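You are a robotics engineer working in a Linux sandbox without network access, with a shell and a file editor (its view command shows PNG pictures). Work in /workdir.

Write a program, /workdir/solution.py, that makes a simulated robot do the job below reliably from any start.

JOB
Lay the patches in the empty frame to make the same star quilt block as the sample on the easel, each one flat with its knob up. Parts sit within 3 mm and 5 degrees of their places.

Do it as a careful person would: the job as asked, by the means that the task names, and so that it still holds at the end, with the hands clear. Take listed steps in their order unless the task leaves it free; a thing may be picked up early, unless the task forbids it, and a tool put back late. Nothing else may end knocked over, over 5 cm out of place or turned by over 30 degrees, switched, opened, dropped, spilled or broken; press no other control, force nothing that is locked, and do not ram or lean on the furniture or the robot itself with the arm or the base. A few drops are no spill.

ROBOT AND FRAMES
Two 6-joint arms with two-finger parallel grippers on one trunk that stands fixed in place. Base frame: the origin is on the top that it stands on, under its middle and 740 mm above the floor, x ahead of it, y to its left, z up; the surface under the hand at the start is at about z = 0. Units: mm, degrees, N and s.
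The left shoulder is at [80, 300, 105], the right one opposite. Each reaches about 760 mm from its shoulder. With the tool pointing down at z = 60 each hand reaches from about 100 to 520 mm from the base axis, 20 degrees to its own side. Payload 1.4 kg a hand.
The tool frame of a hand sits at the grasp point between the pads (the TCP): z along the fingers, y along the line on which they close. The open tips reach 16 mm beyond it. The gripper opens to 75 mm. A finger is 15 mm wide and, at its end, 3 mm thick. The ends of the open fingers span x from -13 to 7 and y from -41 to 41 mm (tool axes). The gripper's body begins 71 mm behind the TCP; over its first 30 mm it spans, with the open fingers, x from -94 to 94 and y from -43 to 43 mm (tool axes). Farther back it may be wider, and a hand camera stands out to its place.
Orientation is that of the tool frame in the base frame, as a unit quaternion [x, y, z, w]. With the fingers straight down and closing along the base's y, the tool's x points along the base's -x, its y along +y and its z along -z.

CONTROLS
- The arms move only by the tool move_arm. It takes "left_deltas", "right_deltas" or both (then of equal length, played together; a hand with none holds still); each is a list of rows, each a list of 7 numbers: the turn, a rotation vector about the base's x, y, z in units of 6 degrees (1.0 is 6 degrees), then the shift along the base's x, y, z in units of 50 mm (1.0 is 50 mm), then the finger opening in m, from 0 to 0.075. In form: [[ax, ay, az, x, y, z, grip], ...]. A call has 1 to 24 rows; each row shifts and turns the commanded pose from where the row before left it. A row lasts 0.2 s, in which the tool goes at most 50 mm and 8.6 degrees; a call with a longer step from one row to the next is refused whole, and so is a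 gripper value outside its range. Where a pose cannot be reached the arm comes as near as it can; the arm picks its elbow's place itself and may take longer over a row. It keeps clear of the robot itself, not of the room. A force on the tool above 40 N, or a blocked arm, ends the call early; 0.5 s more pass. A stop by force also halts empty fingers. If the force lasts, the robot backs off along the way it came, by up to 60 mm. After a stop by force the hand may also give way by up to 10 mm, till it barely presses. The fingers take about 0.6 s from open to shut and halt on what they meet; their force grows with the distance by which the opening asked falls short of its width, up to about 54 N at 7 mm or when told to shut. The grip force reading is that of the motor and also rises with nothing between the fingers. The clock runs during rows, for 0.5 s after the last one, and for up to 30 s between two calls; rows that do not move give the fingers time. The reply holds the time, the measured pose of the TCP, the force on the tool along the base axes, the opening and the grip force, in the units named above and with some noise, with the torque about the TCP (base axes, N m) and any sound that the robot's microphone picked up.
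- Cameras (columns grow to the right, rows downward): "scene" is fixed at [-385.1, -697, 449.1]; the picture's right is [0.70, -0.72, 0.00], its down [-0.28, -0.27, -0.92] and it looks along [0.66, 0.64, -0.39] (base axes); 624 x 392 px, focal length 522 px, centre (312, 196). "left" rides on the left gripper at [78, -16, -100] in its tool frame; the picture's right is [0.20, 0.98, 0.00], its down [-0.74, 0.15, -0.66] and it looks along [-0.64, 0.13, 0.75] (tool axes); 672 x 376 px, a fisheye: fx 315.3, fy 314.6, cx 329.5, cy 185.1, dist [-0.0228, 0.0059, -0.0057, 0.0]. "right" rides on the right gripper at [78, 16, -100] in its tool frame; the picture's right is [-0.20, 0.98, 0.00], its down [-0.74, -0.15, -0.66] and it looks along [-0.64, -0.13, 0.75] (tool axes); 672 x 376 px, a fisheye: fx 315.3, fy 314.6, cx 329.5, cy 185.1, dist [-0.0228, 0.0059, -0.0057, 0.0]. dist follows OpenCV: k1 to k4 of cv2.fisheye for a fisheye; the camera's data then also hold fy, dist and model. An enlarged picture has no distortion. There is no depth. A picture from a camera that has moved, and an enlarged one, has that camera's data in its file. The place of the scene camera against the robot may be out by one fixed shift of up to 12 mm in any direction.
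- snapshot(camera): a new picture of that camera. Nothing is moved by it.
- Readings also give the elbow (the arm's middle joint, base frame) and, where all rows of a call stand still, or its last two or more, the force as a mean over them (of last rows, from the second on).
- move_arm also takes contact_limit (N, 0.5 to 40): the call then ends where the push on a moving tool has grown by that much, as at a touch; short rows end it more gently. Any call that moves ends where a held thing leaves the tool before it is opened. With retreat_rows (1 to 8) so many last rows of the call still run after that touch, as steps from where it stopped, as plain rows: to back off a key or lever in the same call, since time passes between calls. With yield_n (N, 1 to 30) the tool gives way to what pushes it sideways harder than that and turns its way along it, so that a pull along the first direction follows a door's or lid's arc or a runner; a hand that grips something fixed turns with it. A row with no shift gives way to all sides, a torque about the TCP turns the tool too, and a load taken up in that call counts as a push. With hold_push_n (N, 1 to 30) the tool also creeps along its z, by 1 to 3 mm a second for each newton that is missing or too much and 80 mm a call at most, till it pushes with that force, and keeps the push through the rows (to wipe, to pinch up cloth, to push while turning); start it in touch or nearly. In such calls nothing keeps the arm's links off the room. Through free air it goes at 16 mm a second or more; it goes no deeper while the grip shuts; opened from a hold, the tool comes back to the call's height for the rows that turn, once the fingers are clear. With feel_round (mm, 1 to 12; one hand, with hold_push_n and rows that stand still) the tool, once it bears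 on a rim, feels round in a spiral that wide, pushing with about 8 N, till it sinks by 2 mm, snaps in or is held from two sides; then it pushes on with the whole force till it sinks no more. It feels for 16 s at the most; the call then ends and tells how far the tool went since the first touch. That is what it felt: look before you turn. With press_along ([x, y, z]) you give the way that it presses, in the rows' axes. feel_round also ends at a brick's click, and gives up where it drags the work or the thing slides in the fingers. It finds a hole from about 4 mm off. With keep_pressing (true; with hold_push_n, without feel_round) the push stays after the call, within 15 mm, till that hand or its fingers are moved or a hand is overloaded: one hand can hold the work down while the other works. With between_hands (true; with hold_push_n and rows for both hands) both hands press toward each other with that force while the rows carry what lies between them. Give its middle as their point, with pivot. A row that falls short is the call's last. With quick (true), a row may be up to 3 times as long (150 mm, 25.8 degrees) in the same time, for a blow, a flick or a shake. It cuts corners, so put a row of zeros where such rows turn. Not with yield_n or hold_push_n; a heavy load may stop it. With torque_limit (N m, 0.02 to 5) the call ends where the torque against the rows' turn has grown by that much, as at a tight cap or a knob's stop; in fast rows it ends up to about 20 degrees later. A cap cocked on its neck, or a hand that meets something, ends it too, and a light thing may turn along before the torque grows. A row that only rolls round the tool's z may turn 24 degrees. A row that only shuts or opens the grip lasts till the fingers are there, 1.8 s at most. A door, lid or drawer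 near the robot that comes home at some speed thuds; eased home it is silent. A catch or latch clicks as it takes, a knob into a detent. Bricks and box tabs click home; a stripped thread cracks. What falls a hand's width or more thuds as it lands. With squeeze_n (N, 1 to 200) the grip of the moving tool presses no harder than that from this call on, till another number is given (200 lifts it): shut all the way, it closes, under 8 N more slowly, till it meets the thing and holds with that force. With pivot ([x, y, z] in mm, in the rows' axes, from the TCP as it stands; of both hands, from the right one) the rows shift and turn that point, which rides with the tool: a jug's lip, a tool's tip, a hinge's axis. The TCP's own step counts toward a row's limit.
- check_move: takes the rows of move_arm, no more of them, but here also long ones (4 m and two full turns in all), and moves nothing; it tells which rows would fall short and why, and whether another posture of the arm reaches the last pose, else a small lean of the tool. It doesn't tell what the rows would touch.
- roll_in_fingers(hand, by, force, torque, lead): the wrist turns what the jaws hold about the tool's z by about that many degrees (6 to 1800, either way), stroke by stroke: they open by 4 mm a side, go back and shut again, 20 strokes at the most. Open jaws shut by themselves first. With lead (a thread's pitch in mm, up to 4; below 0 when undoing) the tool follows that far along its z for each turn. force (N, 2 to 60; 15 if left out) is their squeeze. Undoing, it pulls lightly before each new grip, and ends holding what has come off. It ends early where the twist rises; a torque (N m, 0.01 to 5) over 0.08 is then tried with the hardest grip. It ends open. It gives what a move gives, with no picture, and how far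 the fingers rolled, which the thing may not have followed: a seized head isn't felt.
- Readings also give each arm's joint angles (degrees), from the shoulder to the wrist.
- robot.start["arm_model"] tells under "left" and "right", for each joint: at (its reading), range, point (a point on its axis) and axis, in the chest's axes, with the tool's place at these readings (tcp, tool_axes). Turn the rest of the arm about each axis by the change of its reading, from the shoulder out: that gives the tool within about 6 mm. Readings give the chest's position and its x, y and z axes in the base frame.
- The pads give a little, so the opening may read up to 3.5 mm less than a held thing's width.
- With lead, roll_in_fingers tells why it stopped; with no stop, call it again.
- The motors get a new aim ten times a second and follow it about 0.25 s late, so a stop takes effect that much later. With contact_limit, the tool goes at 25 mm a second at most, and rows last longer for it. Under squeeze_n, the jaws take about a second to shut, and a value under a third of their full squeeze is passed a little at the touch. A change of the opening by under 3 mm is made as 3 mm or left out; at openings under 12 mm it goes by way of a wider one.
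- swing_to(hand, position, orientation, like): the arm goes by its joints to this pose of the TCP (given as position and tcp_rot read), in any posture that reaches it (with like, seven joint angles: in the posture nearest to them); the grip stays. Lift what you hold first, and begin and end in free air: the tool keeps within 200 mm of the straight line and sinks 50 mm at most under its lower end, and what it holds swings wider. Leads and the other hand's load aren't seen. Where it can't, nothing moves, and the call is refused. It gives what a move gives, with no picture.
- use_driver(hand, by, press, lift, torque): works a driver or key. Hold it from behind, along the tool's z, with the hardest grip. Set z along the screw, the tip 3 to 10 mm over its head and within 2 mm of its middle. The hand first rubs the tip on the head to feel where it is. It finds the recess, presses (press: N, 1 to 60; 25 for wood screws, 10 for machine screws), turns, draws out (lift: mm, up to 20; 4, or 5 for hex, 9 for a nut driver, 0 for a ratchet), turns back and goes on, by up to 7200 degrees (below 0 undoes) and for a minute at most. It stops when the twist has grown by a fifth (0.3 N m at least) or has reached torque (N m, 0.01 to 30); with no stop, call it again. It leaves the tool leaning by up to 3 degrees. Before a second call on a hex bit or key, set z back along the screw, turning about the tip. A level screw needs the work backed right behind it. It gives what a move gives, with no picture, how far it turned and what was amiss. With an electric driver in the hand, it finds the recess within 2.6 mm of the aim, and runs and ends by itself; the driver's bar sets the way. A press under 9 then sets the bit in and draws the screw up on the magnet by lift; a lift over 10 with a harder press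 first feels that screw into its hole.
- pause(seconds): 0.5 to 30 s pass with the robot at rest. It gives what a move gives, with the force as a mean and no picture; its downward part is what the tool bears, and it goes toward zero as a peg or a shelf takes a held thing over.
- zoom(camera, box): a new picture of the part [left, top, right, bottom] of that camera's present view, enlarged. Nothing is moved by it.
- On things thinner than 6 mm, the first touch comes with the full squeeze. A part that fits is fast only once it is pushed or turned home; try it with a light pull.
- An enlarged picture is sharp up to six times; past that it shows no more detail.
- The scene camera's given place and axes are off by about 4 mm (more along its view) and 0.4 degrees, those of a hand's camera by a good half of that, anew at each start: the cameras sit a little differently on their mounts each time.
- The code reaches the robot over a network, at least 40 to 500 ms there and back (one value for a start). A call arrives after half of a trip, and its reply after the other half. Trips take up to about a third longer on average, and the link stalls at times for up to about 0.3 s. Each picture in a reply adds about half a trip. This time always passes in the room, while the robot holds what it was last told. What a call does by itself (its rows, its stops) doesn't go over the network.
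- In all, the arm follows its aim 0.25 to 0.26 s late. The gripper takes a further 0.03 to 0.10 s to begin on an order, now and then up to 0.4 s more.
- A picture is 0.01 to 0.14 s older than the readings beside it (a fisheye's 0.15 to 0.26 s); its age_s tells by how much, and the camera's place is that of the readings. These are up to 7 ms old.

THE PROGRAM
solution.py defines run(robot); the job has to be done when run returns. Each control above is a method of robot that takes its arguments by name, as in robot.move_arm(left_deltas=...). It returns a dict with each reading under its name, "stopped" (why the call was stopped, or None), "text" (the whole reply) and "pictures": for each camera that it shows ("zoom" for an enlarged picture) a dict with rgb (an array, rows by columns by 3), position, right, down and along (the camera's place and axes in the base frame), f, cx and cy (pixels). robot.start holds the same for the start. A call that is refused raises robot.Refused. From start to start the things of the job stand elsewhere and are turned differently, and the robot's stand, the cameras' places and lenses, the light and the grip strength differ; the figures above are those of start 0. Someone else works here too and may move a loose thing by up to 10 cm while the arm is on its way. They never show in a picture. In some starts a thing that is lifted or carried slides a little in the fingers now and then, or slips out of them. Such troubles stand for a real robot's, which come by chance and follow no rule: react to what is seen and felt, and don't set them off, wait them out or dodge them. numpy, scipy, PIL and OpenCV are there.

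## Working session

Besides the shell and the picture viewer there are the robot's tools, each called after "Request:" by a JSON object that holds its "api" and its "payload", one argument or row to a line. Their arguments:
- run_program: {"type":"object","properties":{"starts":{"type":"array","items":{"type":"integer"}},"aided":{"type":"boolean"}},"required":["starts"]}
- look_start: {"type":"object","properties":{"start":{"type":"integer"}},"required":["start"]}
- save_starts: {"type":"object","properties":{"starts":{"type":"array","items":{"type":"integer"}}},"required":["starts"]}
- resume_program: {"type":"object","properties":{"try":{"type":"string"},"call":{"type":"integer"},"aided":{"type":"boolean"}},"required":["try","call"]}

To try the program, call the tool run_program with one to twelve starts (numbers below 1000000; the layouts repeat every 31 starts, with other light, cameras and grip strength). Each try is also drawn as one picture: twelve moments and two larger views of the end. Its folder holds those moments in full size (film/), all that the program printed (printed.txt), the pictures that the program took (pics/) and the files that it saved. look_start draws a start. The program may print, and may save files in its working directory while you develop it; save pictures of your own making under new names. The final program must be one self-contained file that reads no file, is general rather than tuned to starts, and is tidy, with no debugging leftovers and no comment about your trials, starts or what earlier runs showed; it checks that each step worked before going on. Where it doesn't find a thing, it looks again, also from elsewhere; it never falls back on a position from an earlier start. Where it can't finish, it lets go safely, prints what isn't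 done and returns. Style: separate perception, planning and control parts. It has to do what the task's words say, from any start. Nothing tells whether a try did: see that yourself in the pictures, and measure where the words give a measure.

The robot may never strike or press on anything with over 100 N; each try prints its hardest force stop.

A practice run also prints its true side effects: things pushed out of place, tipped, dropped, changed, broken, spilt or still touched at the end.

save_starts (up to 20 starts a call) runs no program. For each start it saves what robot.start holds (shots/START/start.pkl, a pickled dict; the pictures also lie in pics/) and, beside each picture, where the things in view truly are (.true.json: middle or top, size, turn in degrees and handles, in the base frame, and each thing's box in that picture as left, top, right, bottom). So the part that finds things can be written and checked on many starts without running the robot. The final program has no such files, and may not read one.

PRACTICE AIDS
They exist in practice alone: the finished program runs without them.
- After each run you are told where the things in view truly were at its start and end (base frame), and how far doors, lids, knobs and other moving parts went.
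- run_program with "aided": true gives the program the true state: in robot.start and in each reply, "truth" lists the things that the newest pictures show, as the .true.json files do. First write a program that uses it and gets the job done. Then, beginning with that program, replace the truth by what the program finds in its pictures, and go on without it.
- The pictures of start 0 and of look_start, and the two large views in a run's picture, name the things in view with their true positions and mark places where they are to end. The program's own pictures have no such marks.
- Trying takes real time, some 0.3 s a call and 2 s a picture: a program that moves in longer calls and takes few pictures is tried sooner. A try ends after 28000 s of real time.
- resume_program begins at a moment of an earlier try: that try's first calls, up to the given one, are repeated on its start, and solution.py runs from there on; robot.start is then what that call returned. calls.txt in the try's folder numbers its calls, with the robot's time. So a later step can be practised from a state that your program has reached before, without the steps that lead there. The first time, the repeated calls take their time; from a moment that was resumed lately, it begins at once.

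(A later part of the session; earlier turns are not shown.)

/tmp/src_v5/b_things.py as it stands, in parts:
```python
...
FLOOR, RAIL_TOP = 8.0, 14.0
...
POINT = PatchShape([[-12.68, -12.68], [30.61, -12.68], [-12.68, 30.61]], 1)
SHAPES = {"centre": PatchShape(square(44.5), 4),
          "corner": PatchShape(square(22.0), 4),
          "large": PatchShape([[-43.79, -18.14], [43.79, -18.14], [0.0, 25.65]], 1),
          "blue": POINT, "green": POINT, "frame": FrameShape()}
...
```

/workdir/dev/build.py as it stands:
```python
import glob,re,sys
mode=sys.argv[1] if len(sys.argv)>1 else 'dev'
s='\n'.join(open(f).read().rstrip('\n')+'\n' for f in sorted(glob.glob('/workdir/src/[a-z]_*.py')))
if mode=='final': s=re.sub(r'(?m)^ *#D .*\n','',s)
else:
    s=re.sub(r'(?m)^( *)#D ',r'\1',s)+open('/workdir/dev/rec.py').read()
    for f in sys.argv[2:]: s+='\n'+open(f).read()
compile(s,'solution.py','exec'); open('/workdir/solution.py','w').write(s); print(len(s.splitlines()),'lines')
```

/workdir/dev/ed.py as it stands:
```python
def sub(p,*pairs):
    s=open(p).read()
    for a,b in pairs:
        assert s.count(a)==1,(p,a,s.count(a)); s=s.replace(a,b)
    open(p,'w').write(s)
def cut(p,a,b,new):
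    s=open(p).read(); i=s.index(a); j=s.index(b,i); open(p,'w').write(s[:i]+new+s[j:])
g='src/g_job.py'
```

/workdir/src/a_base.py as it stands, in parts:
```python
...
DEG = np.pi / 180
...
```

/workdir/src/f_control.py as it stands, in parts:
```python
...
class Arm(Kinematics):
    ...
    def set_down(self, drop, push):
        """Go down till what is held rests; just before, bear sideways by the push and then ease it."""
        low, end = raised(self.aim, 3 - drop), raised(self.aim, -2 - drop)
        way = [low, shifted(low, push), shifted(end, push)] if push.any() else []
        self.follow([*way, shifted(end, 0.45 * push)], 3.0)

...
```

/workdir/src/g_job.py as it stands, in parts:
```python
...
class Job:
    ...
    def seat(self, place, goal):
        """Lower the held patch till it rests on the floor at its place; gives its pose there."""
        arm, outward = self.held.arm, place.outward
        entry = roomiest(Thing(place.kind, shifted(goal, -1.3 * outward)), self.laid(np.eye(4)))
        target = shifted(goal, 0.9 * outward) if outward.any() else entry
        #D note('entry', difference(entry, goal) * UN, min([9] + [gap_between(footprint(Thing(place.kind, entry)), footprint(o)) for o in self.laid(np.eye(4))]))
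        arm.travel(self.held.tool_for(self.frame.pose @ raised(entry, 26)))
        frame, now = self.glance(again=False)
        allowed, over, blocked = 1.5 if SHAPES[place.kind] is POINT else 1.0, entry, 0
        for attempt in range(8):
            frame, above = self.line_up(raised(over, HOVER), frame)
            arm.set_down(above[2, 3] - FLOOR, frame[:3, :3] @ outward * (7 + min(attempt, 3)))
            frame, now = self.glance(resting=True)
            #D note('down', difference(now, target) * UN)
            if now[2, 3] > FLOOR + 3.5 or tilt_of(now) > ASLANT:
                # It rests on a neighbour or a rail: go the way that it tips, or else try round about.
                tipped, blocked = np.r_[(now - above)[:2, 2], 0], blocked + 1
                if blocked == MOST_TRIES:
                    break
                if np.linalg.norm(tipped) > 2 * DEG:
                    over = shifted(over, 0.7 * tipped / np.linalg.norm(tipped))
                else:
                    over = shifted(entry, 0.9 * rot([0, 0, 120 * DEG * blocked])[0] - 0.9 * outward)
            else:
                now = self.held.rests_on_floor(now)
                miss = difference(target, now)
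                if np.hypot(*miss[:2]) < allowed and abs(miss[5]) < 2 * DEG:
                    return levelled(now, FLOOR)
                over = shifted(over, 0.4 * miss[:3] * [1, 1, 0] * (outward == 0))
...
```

```bash
cd /workdir; cat > dev/t44.py <<'E'
import glob,re,numpy as np,collections
np.set_printoptions(suppress=True,precision=1,linewidth=200)
rows=[]
for f in sorted(glob.glob('runs/02[356]*/notes.txt')):
    k=None
    for l in open(f):
        w=l.split()
        if len(w)<4: continue
        if w[3]=='MOVE': k=w[4]; n=0; goal=np.array(re.findall(r'\[([^\]]*)\]',l)[2].split(),float); out=np.sign(goal)*(abs(goal)>63)
        if w[3]=='down':
            d=np.array(re.findall(r'\[([^\]]*)\]',l)[1].split(),float); rows.append((f[5:18],w[1],k,n,d,out)); n+=1
c=collections.Counter()
for f,p,k,n,d,out in rows:
    k='point' if k in('blue','green') else k
    b=d[2]>3.5 or np.hypot(*d[3:5])>4
    c[k,'n']+=1; c[k,'first']+=n==0; c[k,'blocked']+=b
    if b: print(f,p,k,n,d,'out',(d[:2]*out))
print(sorted(c.items()))
for k in ('corner','large','centre','blue'):
    z=np.array([r[4][2] for r in rows if r[2]==k and r[3]==0]); print(k,np.percentile(z,[2,10,50,90,98]))
E
python3 dev/t44.py
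```

```text
023_start64/n p138 point 0 [ 1.7 -1.2  8.  -0.8 -0.5 -0.2] out [-0.  0.]
023_start65/n p139 point 0 [ 2.3 -0.6  8.6 -0.4 -1.1  0.2] out [-0.  0.]
023_start65/n p143 point 1 [-0.4 -0.9  8.5 -0.6 -0.3  0.2] out [0. 0.]
023_start65/n p145 point 2 [-0.4 -0.2  8.5 -0.6 -0.5  0.6] out [0. 0.]
023_start65/n p147 point 3 [-0.1 -0.6  8.5 -0.6 -0.1  0. ] out [0. 0.]
023_start65/n p149 point 4 [-0.3  0.2  8.1 -0.2 -0.1 -0.1] out [ 0. -0.]
023_start65/n p152 point 5 [-0.1  0.1  8.   0.2  0.   0.1] out [ 0. -0.]
023_start74/n p26 corner 0 [ 0.  -0.2  4.7 -0.6  0.2  0.1] out [ 0.  -0.2]
023_start74/n p37 corner 0 [-2.7  3.3  6.6  0.5 -0.4  0.2] out [2.7 3.3]
023_start74/n p70 large 2 [ 4.5 -0.1  5.6  0.7 -0.5  0. ] out [ 4.5 -0. ]
023_start74/n p72 large 3 [ 2.4  0.7  5.4  0.7 -0.4  0.1] out [2.4 0. ]
023_start88/n p134 point 0 [ 1.7 -3.1  8.7 -0.7 -0.9 -0.2] out [0. 0.]
023_start88/n p138 point 1 [ 1.2 -2.5  9.4 -0.6 -0.6 -0. ] out [0. 0.]
023_start88/n p140 point 2 [ 1.2  0.   9.7  0.1 -0.8 -0. ] out [ 0. -0.]
023_start88/n p142 point 3 [ 0.7 -0.2  9.7 -0.1 -0.5 -0. ] out [0. 0.]
023_start88/n p146 point 4 [ 0.5  2.   8.9  0.3 -0.4 -0.1] out [ 0. -0.]
023_start88/n p149 point 5 [ 0.2  0.5  8.3  0.1 -0.1 -0.1] out [ 0. -0.]
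023_start88/n p152 point 6 [-1.3  0.6  8.3 -0.2 -0.4 -0.3] out [-0. -0.]
023_start88/n p154 point 7 [-0.6  0.4  8.3 -0.3 -0.5 -0.2] out [-0. -0.]
025_start100/ p26 corner 0 [ 0.3 -0.2  4.1 -0.9  0.7  0.1] out [ 0.3 -0.2]
025_start108/ p52 corner 0 [ 1.3 -1.   5.9 -0.4 -0.7  0. ] out [1.3 1. ]
025_start108/ p57 corner 2 [ 1.7 -6.6  6.1 -1.2 -0.9 -0.2] out [1.7 6.6]
025_start108/ p60 corner 3 [ 1.5 -0.9  5.6 -0.5 -0.5  0. ] out [1.5 0.9]
025_start108/ p63 corner 4 [ 0.2  0.4  3.7  0.1 -0.1 -0. ] out [ 0.2 -0.4]
026_start126/ p63 large 0 [ 1.8  0.8  4.9  0.3 -0.4 -0.2] out [0.  0.8]
026_start126/ p71 large 3 [ 1.7  4.8  4.6  1.2 -0.6 -0.2] out [0.  4.8]
026_start126/ p73 large 4 [ 3.3  5.3  4.6  1.1 -0.8 -0.2] out [0.  5.3]
026_start126/ p75 large 5 [ 4.   4.5  5.   1.1 -1.  -0.4] out [0.  4.5]
026_start126/ p97 large 1 [ 4.2  4.8  6.2  1.7 -0.7 -0.2] out [0.  4.8]
026_start126/ p102 large 3 [ 1.6  6.6  6.4  1.5 -1.  -0.2] out [0.  6.6]
026_start126/ p105 large 4 [ 3.7  6.8  5.9  2.5 -0.5 -0.3] out [0.  6.8]
026_start127/ p69 large 1 [-3.  -3.7  4.9 -2.1 -1.  -0.9] out [ 3. -0.]
026_start128/ p32 corner 0 [-0.8  1.4  5.1  0.2 -0.9 -0.3] out [0.8 1.4]
026_start131/ p110 point 0 [ 1.2 -1.2  8.5 -0.2 -0.9  0. ] out [ 0. -0.]
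026_start131/ p112 point 1 [-0.4 -0.9  8.4  0.1 -0.3 -0.1] out [-0. -0.]
026_start134/ p145 point 1 [-2.   2.   6.7  0.6  0.7 -0.2] out [ 0. -0.]
[(('centre', 'blocked'), np.int64(0)), (('centre', 'first'), 30), (('centre', 'n'), 37), (('corner', 'blocked'), np.int64(8)), (('corner', 'first'), 113), (('corner', 'n'), 127), (('large', 'blocked'), np.int64(10)), (('large', 'first'), 114), (('large', 'n'), 176), (('point', 'blocked'), np.int64(18)), (('point', 'first'), 224), (('point', 'n'), 243)]
corner [-0.1  0.2  0.7  1.6  5. ]
large [0.  0.4 0.8 1.5 2.5]
centre [-0.   0.1  0.2  0.9  2.2]
blue [-0.5  0.2  0.7  1.5  2.3]
```

```bash
cd /workdir; export OMP_NUM_THREADS=1 OPENBLAS_NUM_THREADS=1; cat > /tmp/e4.py <<'E'
exec(open('dev/ed.py').read())
sub(g,('''        allowed, over, blocked = 1.5 if SHAPES[place.kind] is POINT else 1.0, entry, 0
''','''        allowed, over, blocked, deeper = 1.5 if SHAPES[place.kind] is POINT else 1.0, entry, 0, 0.0
'''),('''            arm.set_down(above[2, 3] - FLOOR, frame[:3, :3] @ outward * (7 + min(attempt, 3)))
''','''            push = frame[:3, :3] @ outward * (7 + min(attempt, 3))
            arm.set_down(above[2, 3] - FLOOR + deeper, push)
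'''),('''                if np.linalg.norm(tipped) > 2 * DEG:
''','''                if now[2, 3] < RAIL_TOP + 1:
                    deeper += 2.0
                if np.linalg.norm(tipped) > 2 * DEG:
'''))
E
python3 /tmp/e4.py; python3 dev/build.py; grep -c "held thing left" runs/026*/notes.txt | tr '\n' ' '; sed -i 's/TROUBLE/TROUBLE/' dev/ev.py; cat dev/ev.py
```

```text
2031 lines
runs/026_start121/notes.txt:0 runs/026_start124/notes.txt:0 runs/026_start125/notes.txt:0 runs/026_start126/notes.txt:0 runs/026_start127/notes.txt:0 runs/026_start128/notes.txt:0 runs/026_start129/notes.txt:0 runs/026_start130/notes.txt:0 runs/026_start131/notes.txt:0 runs/026_start132/notes.txt:0 runs/026_start133/notes.txt:0 runs/026_start134/notes.txt:0 """ev.py RUNGLOB: only the unusual events of a run"""
import sys,glob,re,numpy as np
moved=False
for d in sorted(glob.glob(f'/workdir/runs/{sys.argv[1]}*')):
    print('==',d[14:]); out=[]; last=None; n=0
    for l in open(d+'/notes.txt'):
        m=re.match(r'\[(\d+) p(-?\d+) (\d+)s\] (\S+) ?(.*)',l)
        if not m: continue
        c,p,t,k,r=m.groups(); v=[float(x) for x in re.findall(r'-?\d+\.?\d*',r)]; s=None
        moved=k=='print' or moved and k=='inhand'
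        if len(sys.argv)>2 and not int(sys.argv[2])<=int(p)<=int(sys.argv[3]): continue
        if k=='MOVE': w=r.split(); s=f'\n{c}/p{p} {w[0][:3]}{w[1][0].upper()}{"* CLEAR" if "CLEAR" in r else "*" if "relay" in r else ""}({v[1]:.0f},{v[2]:.0f})'
        elif k=='DROP': s=f'DROP {r.split()[0]}({v[0]:.0f},{v[1]:.0f},{v[2]:.0f})'
        elif k=='KNOB': s='k-' if 'False' in r else f'K[p{p} {v[1]} ({v[2]:.0f},{v[3]:.0f},{v[4]:.0f})]'
        elif k=='SLIDE': s='SLIDE'+r.replace(' ',',').replace(',,',',')
        elif k=='inhand' and moved: s=f'ih[{np.linalg.norm(v[:3]):.1f}mm {np.linalg.norm(v[3:6]):.0f}° {v[6]}]' if v and (np.linalg.norm(v[:3])>1.5 or np.linalg.norm(v[3:6])>4 or v[6]<.7) else None if v else 'ih-None'
        elif k=='TROUBLE' and r!='dropped': s='T:'+r.replace('the ','').replace('patch ','')[:34]
        elif k in('OFF','UNCLEAR'): s=k+' '+r[:26]
        elif k=='search': s='s'
        elif k=='NOREACH': s='NR'
        elif k=='BLOCK': s='INSPECT'
        elif k=='down' and v[2]>3.5: s='blocked'
        elif k=='pick' and (not v or v[6]<.75): s=f'pk[p{p} {v[6] if v else None}]'
        if s and s==last and s[0]!='\n': n+=1; out[-1]=f'{s}x{n}'
        elif s: out.append(s); last,n=s,1
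    print('\n'.join(x for x in ' '.join(out).split('\n') if len(x.split())>2))
```

Request:
{"api": "run_program", "payload": {
  "starts": [132,135,136,137,138,139,140,141,142,143,144,145]
}}

```text
start 132: the program ran to its end; ended at 1266 s after 641 calls; force stops 0; side effects: none; picture: runs/028_start132/film.png
truly, at the start (base frame, mm): centre patch middle [406.0, 140.0, 11.0], turned -151.0 degrees; blue point patch middle [-18.0, -212.0, 11.0], turned -141.0 degrees; blue point patch middle [552.0, 184.0, 11.0], turned -118.0 degrees; blue point patch middle [34.0, -112.0, 11.0], turned 23.0 degrees; green point patch middle [457.0, -255.0, 11.0], turned 84.0 degrees; green point patch middle [271.0, 127.0, 11.0], turned -107.0 degrees; green point patch middle [105.0, -72.0, 11.0], turned -157.0 degrees; green point patch middle [368.0, -267.0, 11.0], turned 140.0 degrees; large triangle patch middle [379.0, 319.0, 11.0], turned -100.0 degrees; large triangle patch middle [358.0, -475.0, 11.0], turned -37.0 degrees; large triangle patch middle [399.0, -371.0, 11.0], turned -96.0 degrees; large triangle patch middle [441.0, -164.0, 11.0], turned 8.0 degrees; corner patch middle [491.0, -333.0, 11.0], turned -56.0 degrees; corner patch middle [201.0, 277.0, 11.0], turned 5.0 degrees; corner patch middle [282.0, 285.0, 11.0], turned 112.0 degrees; corner patch middle [213.0, -273.0, 11.0], turned -174.0 degrees
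truly, at the end (base frame, mm): centre patch middle [261.0, -50.0, 19.0], turned 180.0 degrees; blue point patch middle [194.0, -74.0, 19.0], turned 90.0 degrees; blue point patch middle [284.0, -117.0, 19.0], turned 179.0 degrees; blue point patch middle [328.0, -28.0, 19.0], turned -90.0 degrees; blue point patch middle [237.0, 17.0, 19.0], turned 0.0 degrees; green point patch middle [194.0, -26.0, 19.0], turned 89.0 degrees; green point patch middle [327.0, -74.0, 19.0], turned -90.0 degrees; green point patch middle [236.0, -117.0, 19.0], turned 180.0 degrees; green point patch middle [284.0, 16.0, 19.0], turned 0.0 degrees; large triangle patch middle [328.0, -51.0, 19.0], turned -90.0 degrees; large triangle patch middle [260.0, -118.0, 19.0], turned 180.0 degrees; large triangle patch middle [262.0, 18.0, 19.0], turned -1.0 degrees; large triangle patch middle [191.0, -51.0, 19.0], turned 90.0 degrees; corner patch middle [192.0, -118.0, 19.0], turned 90.0 degrees; corner patch middle [192.0, 18.0, 19.0], turned 90.0 degrees; corner patch middle [328.0, 18.0, 19.0], turned 90.0 degrees
laid 17 worst 1.4

start 135: the program ran to its end; ended at 1125 s after 483 calls; force stops 0; side effects: none; picture: runs/028_start135/film.png
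truly, at the start (base frame, mm): centre patch middle [537.0, -101.0, 11.0], turned -101.0 degrees; blue point patch middle [155.0, -349.0, 11.0], turned -74.0 degrees; blue point patch middle [510.0, -204.0, 11.0], turned -136.0 degrees; blue point patch middle [165.0, 46.0, 11.0], turned -24.0 degrees; blue point patch middle [326.0, -490.0, 11.0], turned 89.0 degrees; green point patch middle [424.0, -504.0, 11.0], turned -162.0 degrees; green point patch middle [319.0, -124.0, 11.0], turned 133.0 degrees; green point patch middle [438.0, 149.0, 11.0], turned -123.0 degrees; green point patch middle [90.0, -594.0, 11.0], turned 107.0 degrees; large triangle patch middle [536.0, 21.0, 11.0], turned 94.0 degrees; large triangle patch middle [296.0, -578.0, 11.0], turned -148.0 degrees; large triangle patch middle [175.0, -679.0, 11.0], turned 179.0 degrees; large triangle patch middle [510.0, -475.0, 11.0], turned 102.0 degrees; corner patch middle [494.0, -696.0, 11.0], turned -165.0 degrees; corner patch middle [342.0, 42.0, 11.0], turned -103.0 degrees; corner patch middle [130.0, 137.0, 11.0], turned 120.0 degrees
truly, at the end (base frame, mm): centre patch middle [311.0, -300.0, 19.0], turned 180.0 degrees; blue point patch middle [335.0, -367.0, 19.0], turned 180.0 degrees; blue point patch middle [286.0, -234.0, 19.0], turned 0.0 degrees; blue point patch middle [377.0, -277.0, 19.0], turned -89.0 degrees; blue point patch middle [243.0, -324.0, 19.0], turned 90.0 degrees; green point patch middle [333.0, -234.0, 19.0], turned 0.0 degrees; green point patch middle [377.0, -323.0, 19.0], turned -90.0 degrees; green point patch middle [286.0, -368.0, 19.0], turned -176.0 degrees; green point patch middle [244.0, -278.0, 19.0], turned 89.0 degrees; large triangle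 patch middle [311.0, -369.0, 19.0], turned -180.0 degrees; large triangle patch middle [379.0, -299.0, 19.0], turned -90.0 degrees; large triangle patch middle [310.0, -231.0, 19.0], turned 0.0 degrees; large triangle patch middle [242.0, -300.0, 19.0], turned 90.0 degrees; corner patch middle [378.0, -368.0, 19.0], turned 90.0 degrees; corner patch middle [378.0, -232.0, 19.0], turned 180.0 degrees; corner patch middle [242.0, -232.0, 19.0], turned -180.0 degrees
laid 17 worst 1.9

start 136: the program ran to its end; ended at 1044 s after 568 calls; force stops 0; side effects: none; picture: runs/028_start136/film.png
truly, at the start (base frame, mm): centre patch middle [515.0, 163.0, 11.0], turned -132.0 degrees; blue point patch middle [130.0, -29.0, 11.0], turned -9.0 degrees; blue point patch middle [301.0, -438.0, 11.0], turned 65.0 degrees; blue point patch middle [388.0, 180.0, 11.0], turned 120.0 degrees; blue point patch middle [121.0, 112.0, 11.0], turned 66.0 degrees; green point patch middle [166.0, -376.0, 11.0], turned 165.0 degrees; green point patch middle [223.0, 327.0, 11.0], turned -36.0 degrees; green point patch middle [293.0, 210.0, 11.0], turned -86.0 degrees; green point patch middle [91.0, -179.0, 11.0], turned 90.0 degrees; large triangle patch middle [511.0, 422.0, 11.0], turned -83.0 degrees; large triangle patch middle [423.0, -219.0, 11.0], turned -174.0 degrees; large triangle patch middle [450.0, -372.0, 11.0], turned -42.0 degrees; large triangle patch middle [499.0, -99.0, 11.0], turned 140.0 degrees; corner patch middle [263.0, -165.0, 11.0], turned 104.0 degrees; corner patch middle [33.0, 96.0, 11.0], turned 26.0 degrees; corner patch middle [372.0, 405.0, 11.0], turned -76.0 degrees
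truly, at the end (base frame, mm): centre patch middle [310.0, 0.0, 19.0], turned 180.0 degrees; blue point patch middle [333.0, -67.0, 19.0], turned -180.0 degrees; blue point patch middle [243.0, -23.0, 19.0], turned 90.0 degrees; blue point patch middle [377.0, 23.0, 19.0], turned -91.0 degrees; blue point patch middle [285.0, 67.0, 19.0], turned 0.0 degrees; green point patch middle [288.0, -66.0, 19.0], turned -179.0 degrees; green point patch middle [377.0, -24.0, 19.0], turned -90.0 degrees; green point patch middle [333.0, 68.0, 19.0], turned 0.0 degrees; green point patch middle [244.0, 24.0, 19.0], turned 90.0 degrees; large triangle patch middle [309.0, 68.0, 19.0], turned 0.0 degrees; large triangle patch middle [378.0, 0.0, 19.0], turned -90.0 degrees; large triangle patch middle [241.0, 0.0, 19.0], turned 90.0 degrees; large triangle patch middle [310.0, -69.0, 19.0], turned -180.0 degrees; corner patch middle [242.0, 68.0, 19.0], turned -180.0 degrees; corner patch middle [377.0, -68.0, 19.0], turned 90.0 degrees; corner patch middle [378.0, 68.0, 19.0], turned -90.0 degrees
laid 17 worst 1.4

start 137: the program ran to its end; ended at 882 s after 492 calls; force stops 0; side effects: none; picture: runs/028_start137/film.png
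truly, at the start (base frame, mm): centre patch middle [457.0, 190.0, 11.0], turned -153.0 degrees; blue point patch middle [357.0, 340.0, 11.0], turned 50.0 degrees; blue point patch middle [272.0, -385.0, 11.0], turned 179.0 degrees; blue point patch middle [135.0, -47.0, 11.0], turned 151.0 degrees; blue point patch middle [258.0, -153.0, 11.0], turned -28.0 degrees; green point patch middle [354.0, -355.0, 11.0], turned 164.0 degrees; green point patch middle [223.0, 429.0, 11.0], turned -118.0 degrees; green point patch middle [447.0, 315.0, 11.0], turned -127.0 degrees; green point patch middle [548.0, -287.0, 11.0], turned -86.0 degrees; large triangle patch middle [536.0, 357.0, 11.0], turned -85.0 degrees; large triangle patch middle [420.0, -244.0, 11.0], turned 150.0 degrees; large triangle patch middle [526.0, -374.0, 11.0], turned 11.0 degrees; large triangle patch middle [474.0, -61.0, 11.0], turned 82.0 degrees; corner patch middle [403.0, -156.0, 11.0], turned -83.0 degrees; corner patch middle [254.0, 188.0, 11.0], turned -149.0 degrees; corner patch middle [406.0, 430.0, 11.0], turned 179.0 degrees
truly, at the end (base frame, mm): centre patch middle [311.0, 0.0, 19.0], turned 180.0 degrees; blue point patch middle [377.0, 22.0, 19.0], turned -90.0 degrees; blue point patch middle [334.0, -67.0, 19.0], turned -180.0 degrees; blue point patch middle [287.0, 67.0, 19.0], turned 0.0 degrees; blue point patch middle [244.0, -23.0, 19.0], turned 90.0 degrees; green point patch middle [378.0, -24.0, 19.0], turned -90.0 degrees; green point patch middle [333.0, 66.0, 19.0], turned 0.0 degrees; green point patch middle [243.0, 22.0, 19.0], turned 90.0 degrees; green point patch middle [286.0, -67.0, 19.0], turned 180.0 degrees; large triangle patch middle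 [309.0, 68.0, 19.0], turned 0.0 degrees; large triangle patch middle [379.0, 0.0, 19.0], turned -90.0 degrees; large triangle patch middle [309.0, -68.0, 19.0], turned 180.0 degrees; large triangle patch middle [242.0, -1.0, 19.0], turned 90.0 degrees; corner patch middle [242.0, -68.0, 19.0], turned 90.0 degrees; corner patch middle [378.0, 68.0, 19.0], turned -180.0 degrees; corner patch middle [242.0, 68.0, 19.0], turned 180.0 degrees
laid 17 worst 1.7

start 138: the program ran to its end; ended at 834 s after 467 calls; force stops 0; side effects: none; picture: runs/028_start138/film.png
truly, at the start (base frame, mm): centre patch middle [538.0, -59.0, 11.0], turned -170.0 degrees; blue point patch middle [134.0, -58.0, 11.0], turned -23.0 degrees; blue point patch middle [320.0, -511.0, 11.0], turned 160.0 degrees; blue point patch middle [145.0, -227.0, 11.0], turned 64.0 degrees; blue point patch middle [164.0, -356.0, 11.0], turned -58.0 degrees; green point patch middle [207.0, -633.0, 11.0], turned 154.0 degrees; green point patch middle [239.0, 87.0, 11.0], turned -56.0 degrees; green point patch middle [215.0, 198.0, 11.0], turned -46.0 degrees; green point patch middle [381.0, -392.0, 11.0], turned 167.0 degrees; large triangle patch middle [319.0, 244.0, 11.0], turned 92.0 degrees; large triangle patch middle [221.0, -492.0, 11.0], turned -27.0 degrees; large triangle patch middle [493.0, -529.0, 11.0], turned 175.0 degrees; large triangle patch middle [468.0, -324.0, 11.0], turned -73.0 degrees; corner patch middle [288.0, -352.0, 11.0], turned -79.0 degrees; corner patch middle [291.0, -3.0, 11.0], turned 138.0 degrees; corner patch middle [388.0, 55.0, 11.0], turned -165.0 degrees
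truly, at the end (base frame, mm): centre patch middle [310.0, -199.0, 19.0], turned -180.0 degrees; blue point patch middle [287.0, -132.0, 19.0], turned 0.0 degrees; blue point patch middle [376.0, -177.0, 19.0], turned -90.0 degrees; blue point patch middle [244.0, -224.0, 19.0], turned 90.0 degrees; blue point patch middle [333.0, -266.0, 19.0], turned 180.0 degrees; green point patch middle [243.0, -176.0, 19.0], turned 91.0 degrees; green point patch middle [377.0, -223.0, 19.0], turned -89.0 degrees; green point patch middle [288.0, -267.0, 19.0], turned 180.0 degrees; green point patch middle [333.0, -131.0, 19.0], turned 0.0 degrees; large triangle patch middle [310.0, -269.0, 19.0], turned -180.0 degrees; large triangle patch middle [379.0, -201.0, 19.0], turned -90.0 degrees; large triangle patch middle [242.0, -200.0, 19.0], turned 90.0 degrees; large triangle patch middle [310.0, -131.0, 19.0], turned 0.0 degrees; corner patch middle [242.0, -132.0, 19.0], turned 0.0 degrees; corner patch middle [378.0, -132.0, 19.0], turned 90.0 degrees; corner patch middle [242.0, -268.0, 19.0], turned 0.0 degrees
laid 17 worst 2.3

start 139: the program ran to its end; ended at 993 s after 477 calls; force stops 0; side effects: none; picture: runs/028_start139/film.png
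truly, at the start (base frame, mm): centre patch middle [512.0, 301.0, 11.0], turned -178.0 degrees; blue point patch middle [378.0, 285.0, 11.0], turned 173.0 degrees; blue point patch middle [257.0, -405.0, 11.0], turned 96.0 degrees; blue point patch middle [355.0, 184.0, 11.0], turned 146.0 degrees; blue point patch middle [512.0, -186.0, 11.0], turned -64.0 degrees; green point patch middle [475.0, -375.0, 11.0], turned -137.0 degrees; green point patch middle [273.0, 374.0, 11.0], turned -130.0 degrees; green point patch middle [424.0, 392.0, 11.0], turned 29.0 degrees; green point patch middle [95.0, -125.0, 11.0], turned 109.0 degrees; large triangle patch middle [501.0, 76.0, 11.0], turned 116.0 degrees; large triangle patch middle [123.0, 21.0, 11.0], turned 114.0 degrees; large triangle patch middle [218.0, -259.0, 11.0], turned 177.0 degrees; large triangle patch middle [519.0, -60.0, 11.0], turned -88.0 degrees; corner patch middle [363.0, -352.0, 11.0], turned 161.0 degrees; corner patch middle [119.0, 203.0, 11.0], turned 74.0 degrees; corner patch middle [423.0, -274.0, 11.0], turned -42.0 degrees
truly, at the end (base frame, mm): centre patch middle [311.0, 0.0, 19.0], turned -180.0 degrees; blue point patch middle [378.0, 23.0, 19.0], turned -90.0 degrees; blue point patch middle [244.0, -24.0, 19.0], turned 90.0 degrees; blue point patch middle [287.0, 66.0, 19.0], turned 0.0 degrees; blue point patch middle [332.0, -66.0, 19.0], turned 180.0 degrees; green point patch middle [243.0, 23.0, 19.0], turned 91.0 degrees; green point patch middle [334.0, 67.0, 19.0], turned 0.0 degrees; green point patch middle [378.0, -23.0, 19.0], turned -90.0 degrees; green point patch middle [286.0, -67.0, 19.0], turned -180.0 degrees; large triangle patch middle [309.0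, 69.0, 19.0], turned 0.0 degrees; large triangle patch middle [379.0, 1.0, 19.0], turned -90.0 degrees; large triangle patch middle [242.0, -1.0, 19.0], turned 90.0 degrees; large triangle patch middle [309.0, -68.0, 19.0], turned -179.0 degrees; corner patch middle [242.0, -68.0, 19.0], turned -90.0 degrees; corner patch middle [378.0, 68.0, 19.0], turned -180.0 degrees; corner patch middle [377.0, -68.0, 19.0], turned -90.0 degrees
laid 17 worst 1.7

start 140: the program ran to its end; ended at 1112 s after 497 calls; force stops 0; side effects: none; picture: runs/028_start140/film.png
truly, at the start (base frame, mm): centre patch middle [504.0, 109.0, 11.0], turned -85.0 degrees; blue point patch middle [498.0, -9.0, 11.0], turned -5.0 degrees; blue point patch middle [294.0, -342.0, 11.0], turned -28.0 degrees; blue point patch middle [491.0, 215.0, 11.0], turned -101.0 degrees; blue point patch middle [381.0, -251.0, 11.0], turned 179.0 degrees; green point patch middle [156.0, -307.0, 11.0], turned 14.0 degrees; green point patch middle [363.0, 118.0, 11.0], turned 93.0 degrees; green point patch middle [182.0, 219.0, 11.0], turned -85.0 degrees; green point patch middle [165.0, -230.0, 11.0], turned 37.0 degrees; large triangle patch middle [472.0, 339.0, 11.0], turned 147.0 degrees; large triangle patch middle [176.0, -405.0, 11.0], turned 0.0 degrees; large triangle patch middle [385.0, -369.0, 11.0], turned -94.0 degrees; large triangle patch middle [498.0, -110.0, 11.0], turned 85.0 degrees; corner patch middle [485.0, -440.0, 11.0], turned -60.0 degrees; corner patch middle [272.0, 110.0, 11.0], turned -26.0 degrees; corner patch middle [112.0, 162.0, 11.0], turned -45.0 degrees
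truly, at the end (base frame, mm): centre patch middle [310.0, -49.0, 19.0], turned -90.0 degrees; blue point patch middle [333.0, -115.0, 19.0], turned -180.0 degrees; blue point patch middle [287.0, 18.0, 19.0], turned 0.0 degrees; blue point patch middle [377.0, -26.0, 19.0], turned -90.0 degrees; blue point patch middle [244.0, -75.0, 19.0], turned 90.0 degrees; green point patch middle [288.0, -116.0, 19.0], turned 180.0 degrees; green point patch middle [334.0, 17.0, 19.0], turned 0.0 degrees; green point patch middle [243.0, -27.0, 19.0], turned 90.0 degrees; green point patch middle [377.0, -73.0, 19.0], turned -90.0 degrees; large triangle patch middle [309.0, 19.0, 19.0], turned 0.0 degrees; large triangle patch middle [242.0, -51.0, 19.0], turned 90.0 degrees; large triangle patch middle [378.0, -50.0, 19.0], turned -90.0 degrees; large triangle patch middle [310.0, -118.0, 19.0], turned -180.0 degrees; corner patch middle [242.0, -118.0, 19.0], turned 90.0 degrees; corner patch middle [378.0, 18.0, 19.0], turned -90.0 degrees; corner patch middle [242.0, 18.0, 19.0], turned 0.0 degrees
laid 17 worst 1.8

start 141: the program ran to its end; ended at 961 s after 522 calls; force stops 0; side effects: none; picture: runs/028_start141/film.png
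truly, at the start (base frame, mm): centre patch middle [415.0, 322.0, 11.0], turned 63.0 degrees; blue point patch middle [470.0, 135.0, 11.0], turned -26.0 degrees; blue point patch middle [432.0, -359.0, 11.0], turned -86.0 degrees; blue point patch middle [199.0, 378.0, 11.0], turned -71.0 degrees; blue point patch middle [271.0, -148.0, 11.0], turned 0.0 degrees; green point patch middle [311.0, 448.0, 11.0], turned 146.0 degrees; green point patch middle [392.0, 516.0, 11.0], turned 10.0 degrees; green point patch middle [219.0, -224.0, 11.0], turned 98.0 degrees; large triangle patch middle [599.0, 292.0, 11.0], turned 89.0 degrees; large triangle patch middle [118.0, 13.0, 11.0], turned -59.0 degrees; large triangle patch middle [382.0, -117.0, 11.0], turned -128.0 degrees; large triangle patch middle [254.0, 281.0, 11.0], turned 175.0 degrees; corner patch middle [186.0, -297.0, 11.0], turned 53.0 degrees; corner patch middle [87.0, 138.0, 11.0], turned 68.0 degrees; corner patch middle [497.0, 473.0, 11.0], turned -8.0 degrees; corner patch middle [249.0, -59.0, 11.0], turned 173.0 degrees
truly, at the end (base frame, mm): centre patch middle [310.0, 100.0, 19.0], turned 0.0 degrees; blue point patch middle [288.0, 167.0, 19.0], turned 0.0 degrees; blue point patch middle [335.0, 34.0, 19.0], turned 180.0 degrees; blue point patch middle [377.0, 124.0, 19.0], turned -90.0 degrees; blue point patch middle [244.0, 77.0, 19.0], turned 90.0 degrees; green point patch middle [243.0, 124.0, 19.0], turned 91.0 degrees; green point patch middle [377.0, 78.0, 19.0], turned -89.0 degrees; green point patch middle [333.0, 166.0, 19.0], turned 0.0 degrees; green point patch middle [287.0, 32.0, 19.0], turned -180.0 degrees; large triangle patch middle [311.0, 32.0, 19.0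], turned -180.0 degrees; large triangle patch middle [311.0, 168.0, 19.0], turned 0.0 degrees; large triangle patch middle [242.0, 100.0, 19.0], turned 90.0 degrees; large triangle patch middle [379.0, 100.0, 19.0], turned -90.0 degrees; corner patch middle [242.0, 32.0, 19.0], turned 179.0 degrees; corner patch middle [242.0, 168.0, 19.0], turned 90.0 degrees; corner patch middle [378.0, 32.0, 19.0], turned -90.0 degrees
laid 17 worst 1.6

start 142: the program ran to its end; ended at 974 s after 445 calls; force stops 0; side effects: none; picture: runs/028_start142/film.png
truly, at the start (base frame, mm): centre patch middle [574.0, -93.0, 11.0], turned -96.0 degrees; blue point patch middle [529.0, -221.0, 11.0], turned -20.0 degrees; blue point patch middle [451.0, -511.0, 11.0], turned -74.0 degrees; blue point patch middle [478.0, 44.0, 11.0], turned -157.0 degrees; blue point patch middle [232.0, -502.0, 11.0], turned -123.0 degrees; green point patch middle [123.0, -656.0, 11.0], turned -25.0 degrees; green point patch middle [393.0, 35.0, 11.0], turned 41.0 degrees; green point patch middle [100.0, 31.0, 11.0], turned -112.0 degrees; green point patch middle [100.0, -473.0, 11.0], turned -16.0 degrees; large triangle patch middle [372.0, -80.0, 11.0], turned 58.0 degrees; large triangle patch middle [476.0, -648.0, 11.0], turned 156.0 degrees; large triangle patch middle [555.0, -505.0, 11.0], turned 85.0 degrees; large triangle patch middle [505.0, -376.0, 11.0], turned 81.0 degrees; corner patch middle [227.0, -587.0, 11.0], turned -173.0 degrees; corner patch middle [283.0, 136.0, 11.0], turned -173.0 degrees; corner patch middle [218.0, -139.0, 11.0], turned -98.0 degrees
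truly, at the end (base frame, mm): centre patch middle [310.0, -300.0, 19.0], turned -180.0 degrees; blue point patch middle [333.0, -368.0, 19.0], turned 180.0 degrees; blue point patch middle [288.0, -233.0, 19.0], turned 0.0 degrees; blue point patch middle [242.0, -323.0, 19.0], turned 90.0 degrees; blue point patch middle [377.0, -278.0, 19.0], turned -90.0 degrees; green point patch middle [243.0, -277.0, 19.0], turned 91.0 degrees; green point patch middle [377.0, -324.0, 19.0], turned -90.0 degrees; green point patch middle [286.0, -368.0, 19.0], turned 180.0 degrees; green point patch middle [333.0, -233.0, 19.0], turned 0.0 degrees; large triangle patch middle [379.0, -300.0, 19.0], turned -90.0 degrees; large triangle patch middle [310.0, -369.0, 19.0], turned -180.0 degrees; large triangle patch middle [242.0, -300.0, 19.0], turned 90.0 degrees; large triangle patch middle [311.0, -231.0, 19.0], turned 0.0 degrees; corner patch middle [242.0, -232.0, 19.0], turned -90.0 degrees; corner patch middle [378.0, -368.0, 19.0], turned -180.0 degrees; corner patch middle [378.0, -232.0, 19.0], turned 180.0 degrees
laid 17 worst 1.8

start 143: the program ran to its end; ended at 1013 s after 483 calls; force stops 0; side effects: none; picture: runs/028_start143/film.png
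truly, at the start (base frame, mm): centre patch middle [490.0, -187.0, 11.0], turned -76.0 degrees; blue point patch middle [329.0, 11.0, 11.0], turned 162.0 degrees; blue point patch middle [394.0, -575.0, 11.0], turned 103.0 degrees; blue point patch middle [145.0, -17.0, 11.0], turned 169.0 degrees; blue point patch middle [110.0, -481.0, 11.0], turned -179.0 degrees; green point patch middle [114.0, -621.0, 11.0], turned -112.0 degrees; green point patch middle [146.0, -215.0, 11.0], turned -137.0 degrees; green point patch middle [276.0, -70.0, 11.0], turned -12.0 degrees; green point patch middle [522.0, -440.0, 11.0], turned -135.0 degrees; large triangle patch middle [399.0, 152.0, 11.0], turned 133.0 degrees; large triangle patch middle [284.0, -686.0, 11.0], turned -6.0 degrees; large triangle patch middle [436.0, -482.0, 11.0], turned 114.0 degrees; corner patch middle [206.0, -581.0, 11.0], turned -98.0 degrees; corner patch middle [534.0, -64.0, 11.0], turned -72.0 degrees; corner patch middle [310.0, 111.0, 11.0], turned -9.0 degrees; corner patch middle [305.0, -473.0, 11.0], turned -3.0 degrees
truly, at the end (base frame, mm): centre patch middle [311.0, -300.0, 19.0], turned -90.0 degrees; blue point patch middle [287.0, -233.0, 19.0], turned 0.0 degrees; blue point patch middle [334.0, -367.0, 19.0], turned 180.0 degrees; blue point patch middle [378.0, -277.0, 19.0], turned -90.0 degrees; blue point patch middle [242.0, -323.0, 19.0], turned 90.0 degrees; green point patch middle [243.0, -276.0, 19.0], turned 91.0 degrees; green point patch middle [286.0, -368.0, 19.0], turned -180.0 degrees; green point patch middle [377.0, -324.0, 19.0], turned -90.0 degrees; green point patch middle [333.0, -232.0, 19.0], turned 0.0 degrees; large triangle patch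 middle [310.0, -368.0, 19.0], turned -180.0 degrees; large triangle patch middle [379.0, -300.0, 19.0], turned -90.0 degrees; large triangle patch middle [242.0, -300.0, 19.0], turned 90.0 degrees; large triangle patch middle [309.0, -231.0, 19.0], turned 0.0 degrees; corner patch middle [242.0, -368.0, 19.0], turned 0.0 degrees; corner patch middle [378.0, -368.0, 19.0], turned -180.0 degrees; corner patch middle [378.0, -232.0, 19.0], turned 0.0 degrees
laid 17 worst 1.8

start 144: the program ran to its end; ended at 846 s after 403 calls; force stops 0; side effects: none; picture: runs/028_start144/film.png
truly, at the start (base frame, mm): centre patch middle [539.0, -152.0, 11.0], turned -65.0 degrees; blue point patch middle [43.0, -537.0, 11.0], turned -161.0 degrees; blue point patch middle [77.0, -159.0, 11.0], turned -96.0 degrees; blue point patch middle [153.0, -254.0, 11.0], turned 37.0 degrees; green point patch middle [215.0, -593.0, 11.0], turned -47.0 degrees; green point patch middle [354.0, -148.0, 11.0], turned 179.0 degrees; green point patch middle [176.0, 89.0, 11.0], turned 95.0 degrees; green point patch middle [249.0, -688.0, 11.0], turned -123.0 degrees; large triangle patch middle [392.0, -3.0, 11.0], turned -61.0 degrees; large triangle patch middle [372.0, -515.0, 11.0], turned 128.0 degrees; large triangle patch middle [507.0, -597.0, 11.0], turned -65.0 degrees; large triangle patch middle [481.0, -309.0, 11.0], turned -115.0 degrees; corner patch middle [495.0, -484.0, 11.0], turned -99.0 degrees; corner patch middle [287.0, 39.0, 11.0], turned 19.0 degrees; corner patch middle [79.0, -66.0, 11.0], turned -170.0 degrees; corner patch middle [272.0, -487.0, 11.0], turned -84.0 degrees
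truly, at the end (base frame, mm): centre patch middle [311.0, -300.0, 19.0], turned -90.0 degrees; blue point patch middle [244.0, -323.0, 19.0], turned 89.0 degrees; blue point patch middle [287.0, -233.0, 19.0], turned 0.0 degrees; blue point patch middle [378.0, -277.0, 19.0], turned -90.0 degrees; blue point patch middle [334.0, -367.0, 19.0], turned 180.0 degrees; green point patch middle [243.0, -276.0, 19.0], turned 90.0 degrees; green point patch middle [378.0, -323.0, 19.0], turned -90.0 degrees; green point patch middle [333.0, -234.0, 19.0], turned 0.0 degrees; green point patch middle [287.0, -367.0, 19.0], turned 180.0 degrees; large triangle patch middle [242.0, -301.0, 19.0], turned 90.0 degrees; large triangle patch middle [309.0, -232.0, 19.0], turned 0.0 degrees; large triangle patch middle [310.0, -368.0, 19.0], turned -180.0 degrees; large triangle patch middle [379.0, -300.0, 19.0], turned -90.0 degrees; corner patch middle [242.0, -368.0, 19.0], turned 0.0 degrees; corner patch middle [378.0, -232.0, 19.0], turned 0.0 degrees; corner patch middle [378.0, -368.0, 19.0], turned 90.0 degrees
laid 17 worst 1.2

start 145: the program ran to its end; ended at 884 s after 469 calls; force stops 0; side effects: none; picture: runs/028_start145/film.png
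truly, at the start (base frame, mm): centre patch middle [603.0, -48.0, 11.0], turned 36.0 degrees; blue point patch middle [161.0, -283.0, 11.0], turned 171.0 degrees; blue point patch middle [284.0, -507.0, 11.0], turned -95.0 degrees; green point patch middle [291.0, -388.0, 11.0], turned 49.0 degrees; green point patch middle [285.0, 71.0, 11.0], turned 141.0 degrees; green point patch middle [526.0, -216.0, 11.0], turned -82.0 degrees; large triangle patch middle [454.0, 185.0, 11.0], turned -84.0 degrees; large triangle patch middle [488.0, -325.0, 11.0], turned 0.0 degrees; large triangle patch middle [491.0, -589.0, 11.0], turned 56.0 degrees; large triangle patch middle [509.0, -412.0, 11.0], turned 18.0 degrees; corner patch middle [77.0, -591.0, 11.0], turned -3.0 degrees; corner patch middle [295.0, -50.0, 11.0], turned -1.0 degrees; corner patch middle [394.0, -3.0, 11.0], turned 162.0 degrees; corner patch middle [402.0, -522.0, 11.0], turned -152.0 degrees; thread spool middle [460.0, 330.0, 25.0], turned -90.0 degrees; ribbon reel middle [290.0, 350.0, 14.0], turned -90.0 degrees
truly, at the end (base frame, mm): centre patch middle [311.0, -201.0, 19.0], turned 0.0 degrees; blue point patch middle [287.0, -133.0, 19.0], turned 0.0 degrees; blue point patch middle [334.0, -267.0, 19.0], turned 180.0 degrees; blue point patch middle [244.0, -224.0, 19.0], turned 90.0 degrees; blue point patch middle [378.0, -177.0, 19.0], turned -90.0 degrees; green point patch middle [333.0, -134.0, 19.0], turned 0.0 degrees; green point patch middle [243.0, -177.0, 19.0], turned 90.0 degrees; green point patch middle [377.0, -224.0, 19.0], turned -90.0 degrees; green point patch middle [288.0, -268.0, 19.0], turned 180.0 degrees; large triangle patch middle [311.0, -269.0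, 19.0], turned -180.0 degrees; large triangle patch middle [379.0, -200.0, 19.0], turned -90.0 degrees; large triangle patch middle [242.0, -200.0, 19.0], turned 90.0 degrees; large triangle patch middle [310.0, -132.0, 19.0], turned 0.0 degrees; corner patch middle [378.0, -268.0, 19.0], turned -180.0 degrees; corner patch middle [378.0, -132.0, 19.0], turned 0.0 degrees; corner patch middle [242.0, -132.0, 19.0], turned 180.0 degrees
laid 17 worst 1.7
```

```bash
cd /workdir; cp solution.py /tmp/sol_028.py; python3 dev/ev.py 028; grep -c "held thing left\|SWING" runs/028*/notes.txt | tr '\n' ' '; grep -n "MOVE green\|inspect green" runs/028_start135/notes.txt | cut -c1-250
```

```text
== 028_start132
321/p103 larR(431,-153) ih[4.0mm 6° 0.95] INSPECT 
561/p172 bluL(2,89) T:a pose is out of left arm's reach s NRx4 
580/p174 bluR(3,89) NR 
606/p181 bluR(-26,-201) INSPECT
== 028_start135
415/p128 greR(378,64) NR 
452/p137 bluR(153,-480) INSPECT
== 028_start136
297/p92 greL(279,202) OFF green [ 2.  -1.3  0.   0.  
331/p102 greR* CLEAR(363,-33) s 
522/p155 greR(148,-363) INSPECT
== 028_start137
113/p40 corR(139,-156) blocked 
146/p50 larR(414,-246) blocked 
444/p140 greR(536,-296) INSPECT
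== 028_start138
139/p50 larR(459,-335) pk[p51 0.0] T:large is not where it was s 
409/p129 bluR(138,-358) NR 
433/p136 bluR(138,-243) INSPECT
== 028_start139
104/p38 corL(120,207) blocked 
215/p70 larR(526,-54) pk[p71 0.22] T:large is not where it was s 
433/p135 greR(103,-111) INSPECT
== 028_start140
459/p142 greR(160,-313) INSPECT
== 028_start141
212/p67 larR(386,-123) INSPECT 
487/p146 greR(80,-127) INSPECT
== 028_start142
82/p32 corR(339,-623) pk[p33 0.18] T:corner is not where it was s 
413/p128 bluR(378,-31) INSPECT
== 028_start143
151/p52 larR(425,-488) pk[p53 0.0] T:large is not where it was s 
454/p138 greR(127,-218) INSPECT
== 028_start144
366/p122 bluR(153,-263) INSPECT
== 028_start145
437/p139 bluR(161,-279) INSPECT
runs/028_start132/notes.txt:0 runs/028_start135/notes.txt:0 runs/028_start136/notes.txt:0 runs/028_start137/notes.txt:0 runs/028_start138/notes.txt:0 runs/028_start139/notes.txt:0 runs/028_start140/notes.txt:0 runs/028_start141/notes.txt:0 runs/028_start142/notes.txt:0 runs/028_start143/notes.txt:0 runs/028_start144/notes.txt:0 runs/028_start145/notes.txt:0 382:[278 p87 657s] MOVE green right 0.00 [ 314.4 -111.9] [ 58.2 -31.8] lay lean -0.00
437:[315 p99 738s] MOVE green right 0.00 [ 408.7 -499.2] [31.8 58.2] lay lean -0.00
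535:[377 p119 861s] MOVE green right 0.00 [  90.6 -584.8] [-58.2  31.8] lay lean -0.00
565:[398 p125 918s] MOVE green left 9.35 [421.  147.1] [378.  64.] relay lean -0.00
585:[415 p128 956s] MOVE green right 0.05 [377.9  63.8] [-31.8 -58.2] lay lean -0.00
681:[482 p148 1117s] inspect green [ 0.7 -0. ] (([ 0.2  0.  -0. ] 1.00) ([ 0.  -0.2  0. ] 1.00) ([ 0.  -0.2 -0. ] 0.96) ([ 0.2  0.3 -0. ] 1.00))
685:[482 p148 1117s] inspect green [0.3 0. ] (([0. 0. 0.] 0.90) ([-0.2 -0.3  0. ] 0.89) ([-0.2 -0.3  0. ] 1.00) ([ 0.  -0.2  0. ] 1.00) ([0. 0. 0.] 0.99))
689:[482 p148 1117s] inspect green [ 0.9 -1. ] (([0.3 0.2 0. ] 1.00) ([0.  0.2 0. ] 1.00) ([-0.  0.  0.] 1.00) ([0. 0. 0.] 1.00) ([-0.  0.  0.] 1.00))
693:[482 p148 1117s] inspect green [-0.7 -1.4] (([-0.  -0.2  0. ] 1.00) ([-0.5 -0.2  0. ] 1.00) ([-0.3 -0.5  0. ] 1.00) ([-0.2  0.   0. ] 1.00))
```

```bash
cd /workdir; ls; wc -l src/*.py; cat dev/tr.sh; ls runs 2>/dev/null | tail
```

```text
dev
pics
runs
shots
solution.py
src
start0
  227 src/a_base.py
  124 src/b_things.py
  377 src/c_see.py
  329 src/d_find.py
  209 src/e_plan.py
  194 src/f_control.py
  523 src/g_job.py
 1983 total
awk -v a=$2 -v b=$3 '{p=substr($2,2)+0} p>=a&&p<=b&&($4=="hover"||$4=="down"||$4=="entry"||$4=="MOVE"||$4=="TROUBLE"||$4=="inhand"||$4=="pick"||$4=="SLIDE"||($4=="print"&&($5<.8||$0~/[1-9]\.|0\.[5-9] |0\.[5-9]\]/&&0)))' runs/$1/notes.txt | cut -d' ' -f2,4- | tr -s ' ' | cut -c1-100
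028_start136
028_start137
028_start138
028_start139
028_start140
028_start141
028_start142
028_start143
028_start144
028_start145
```

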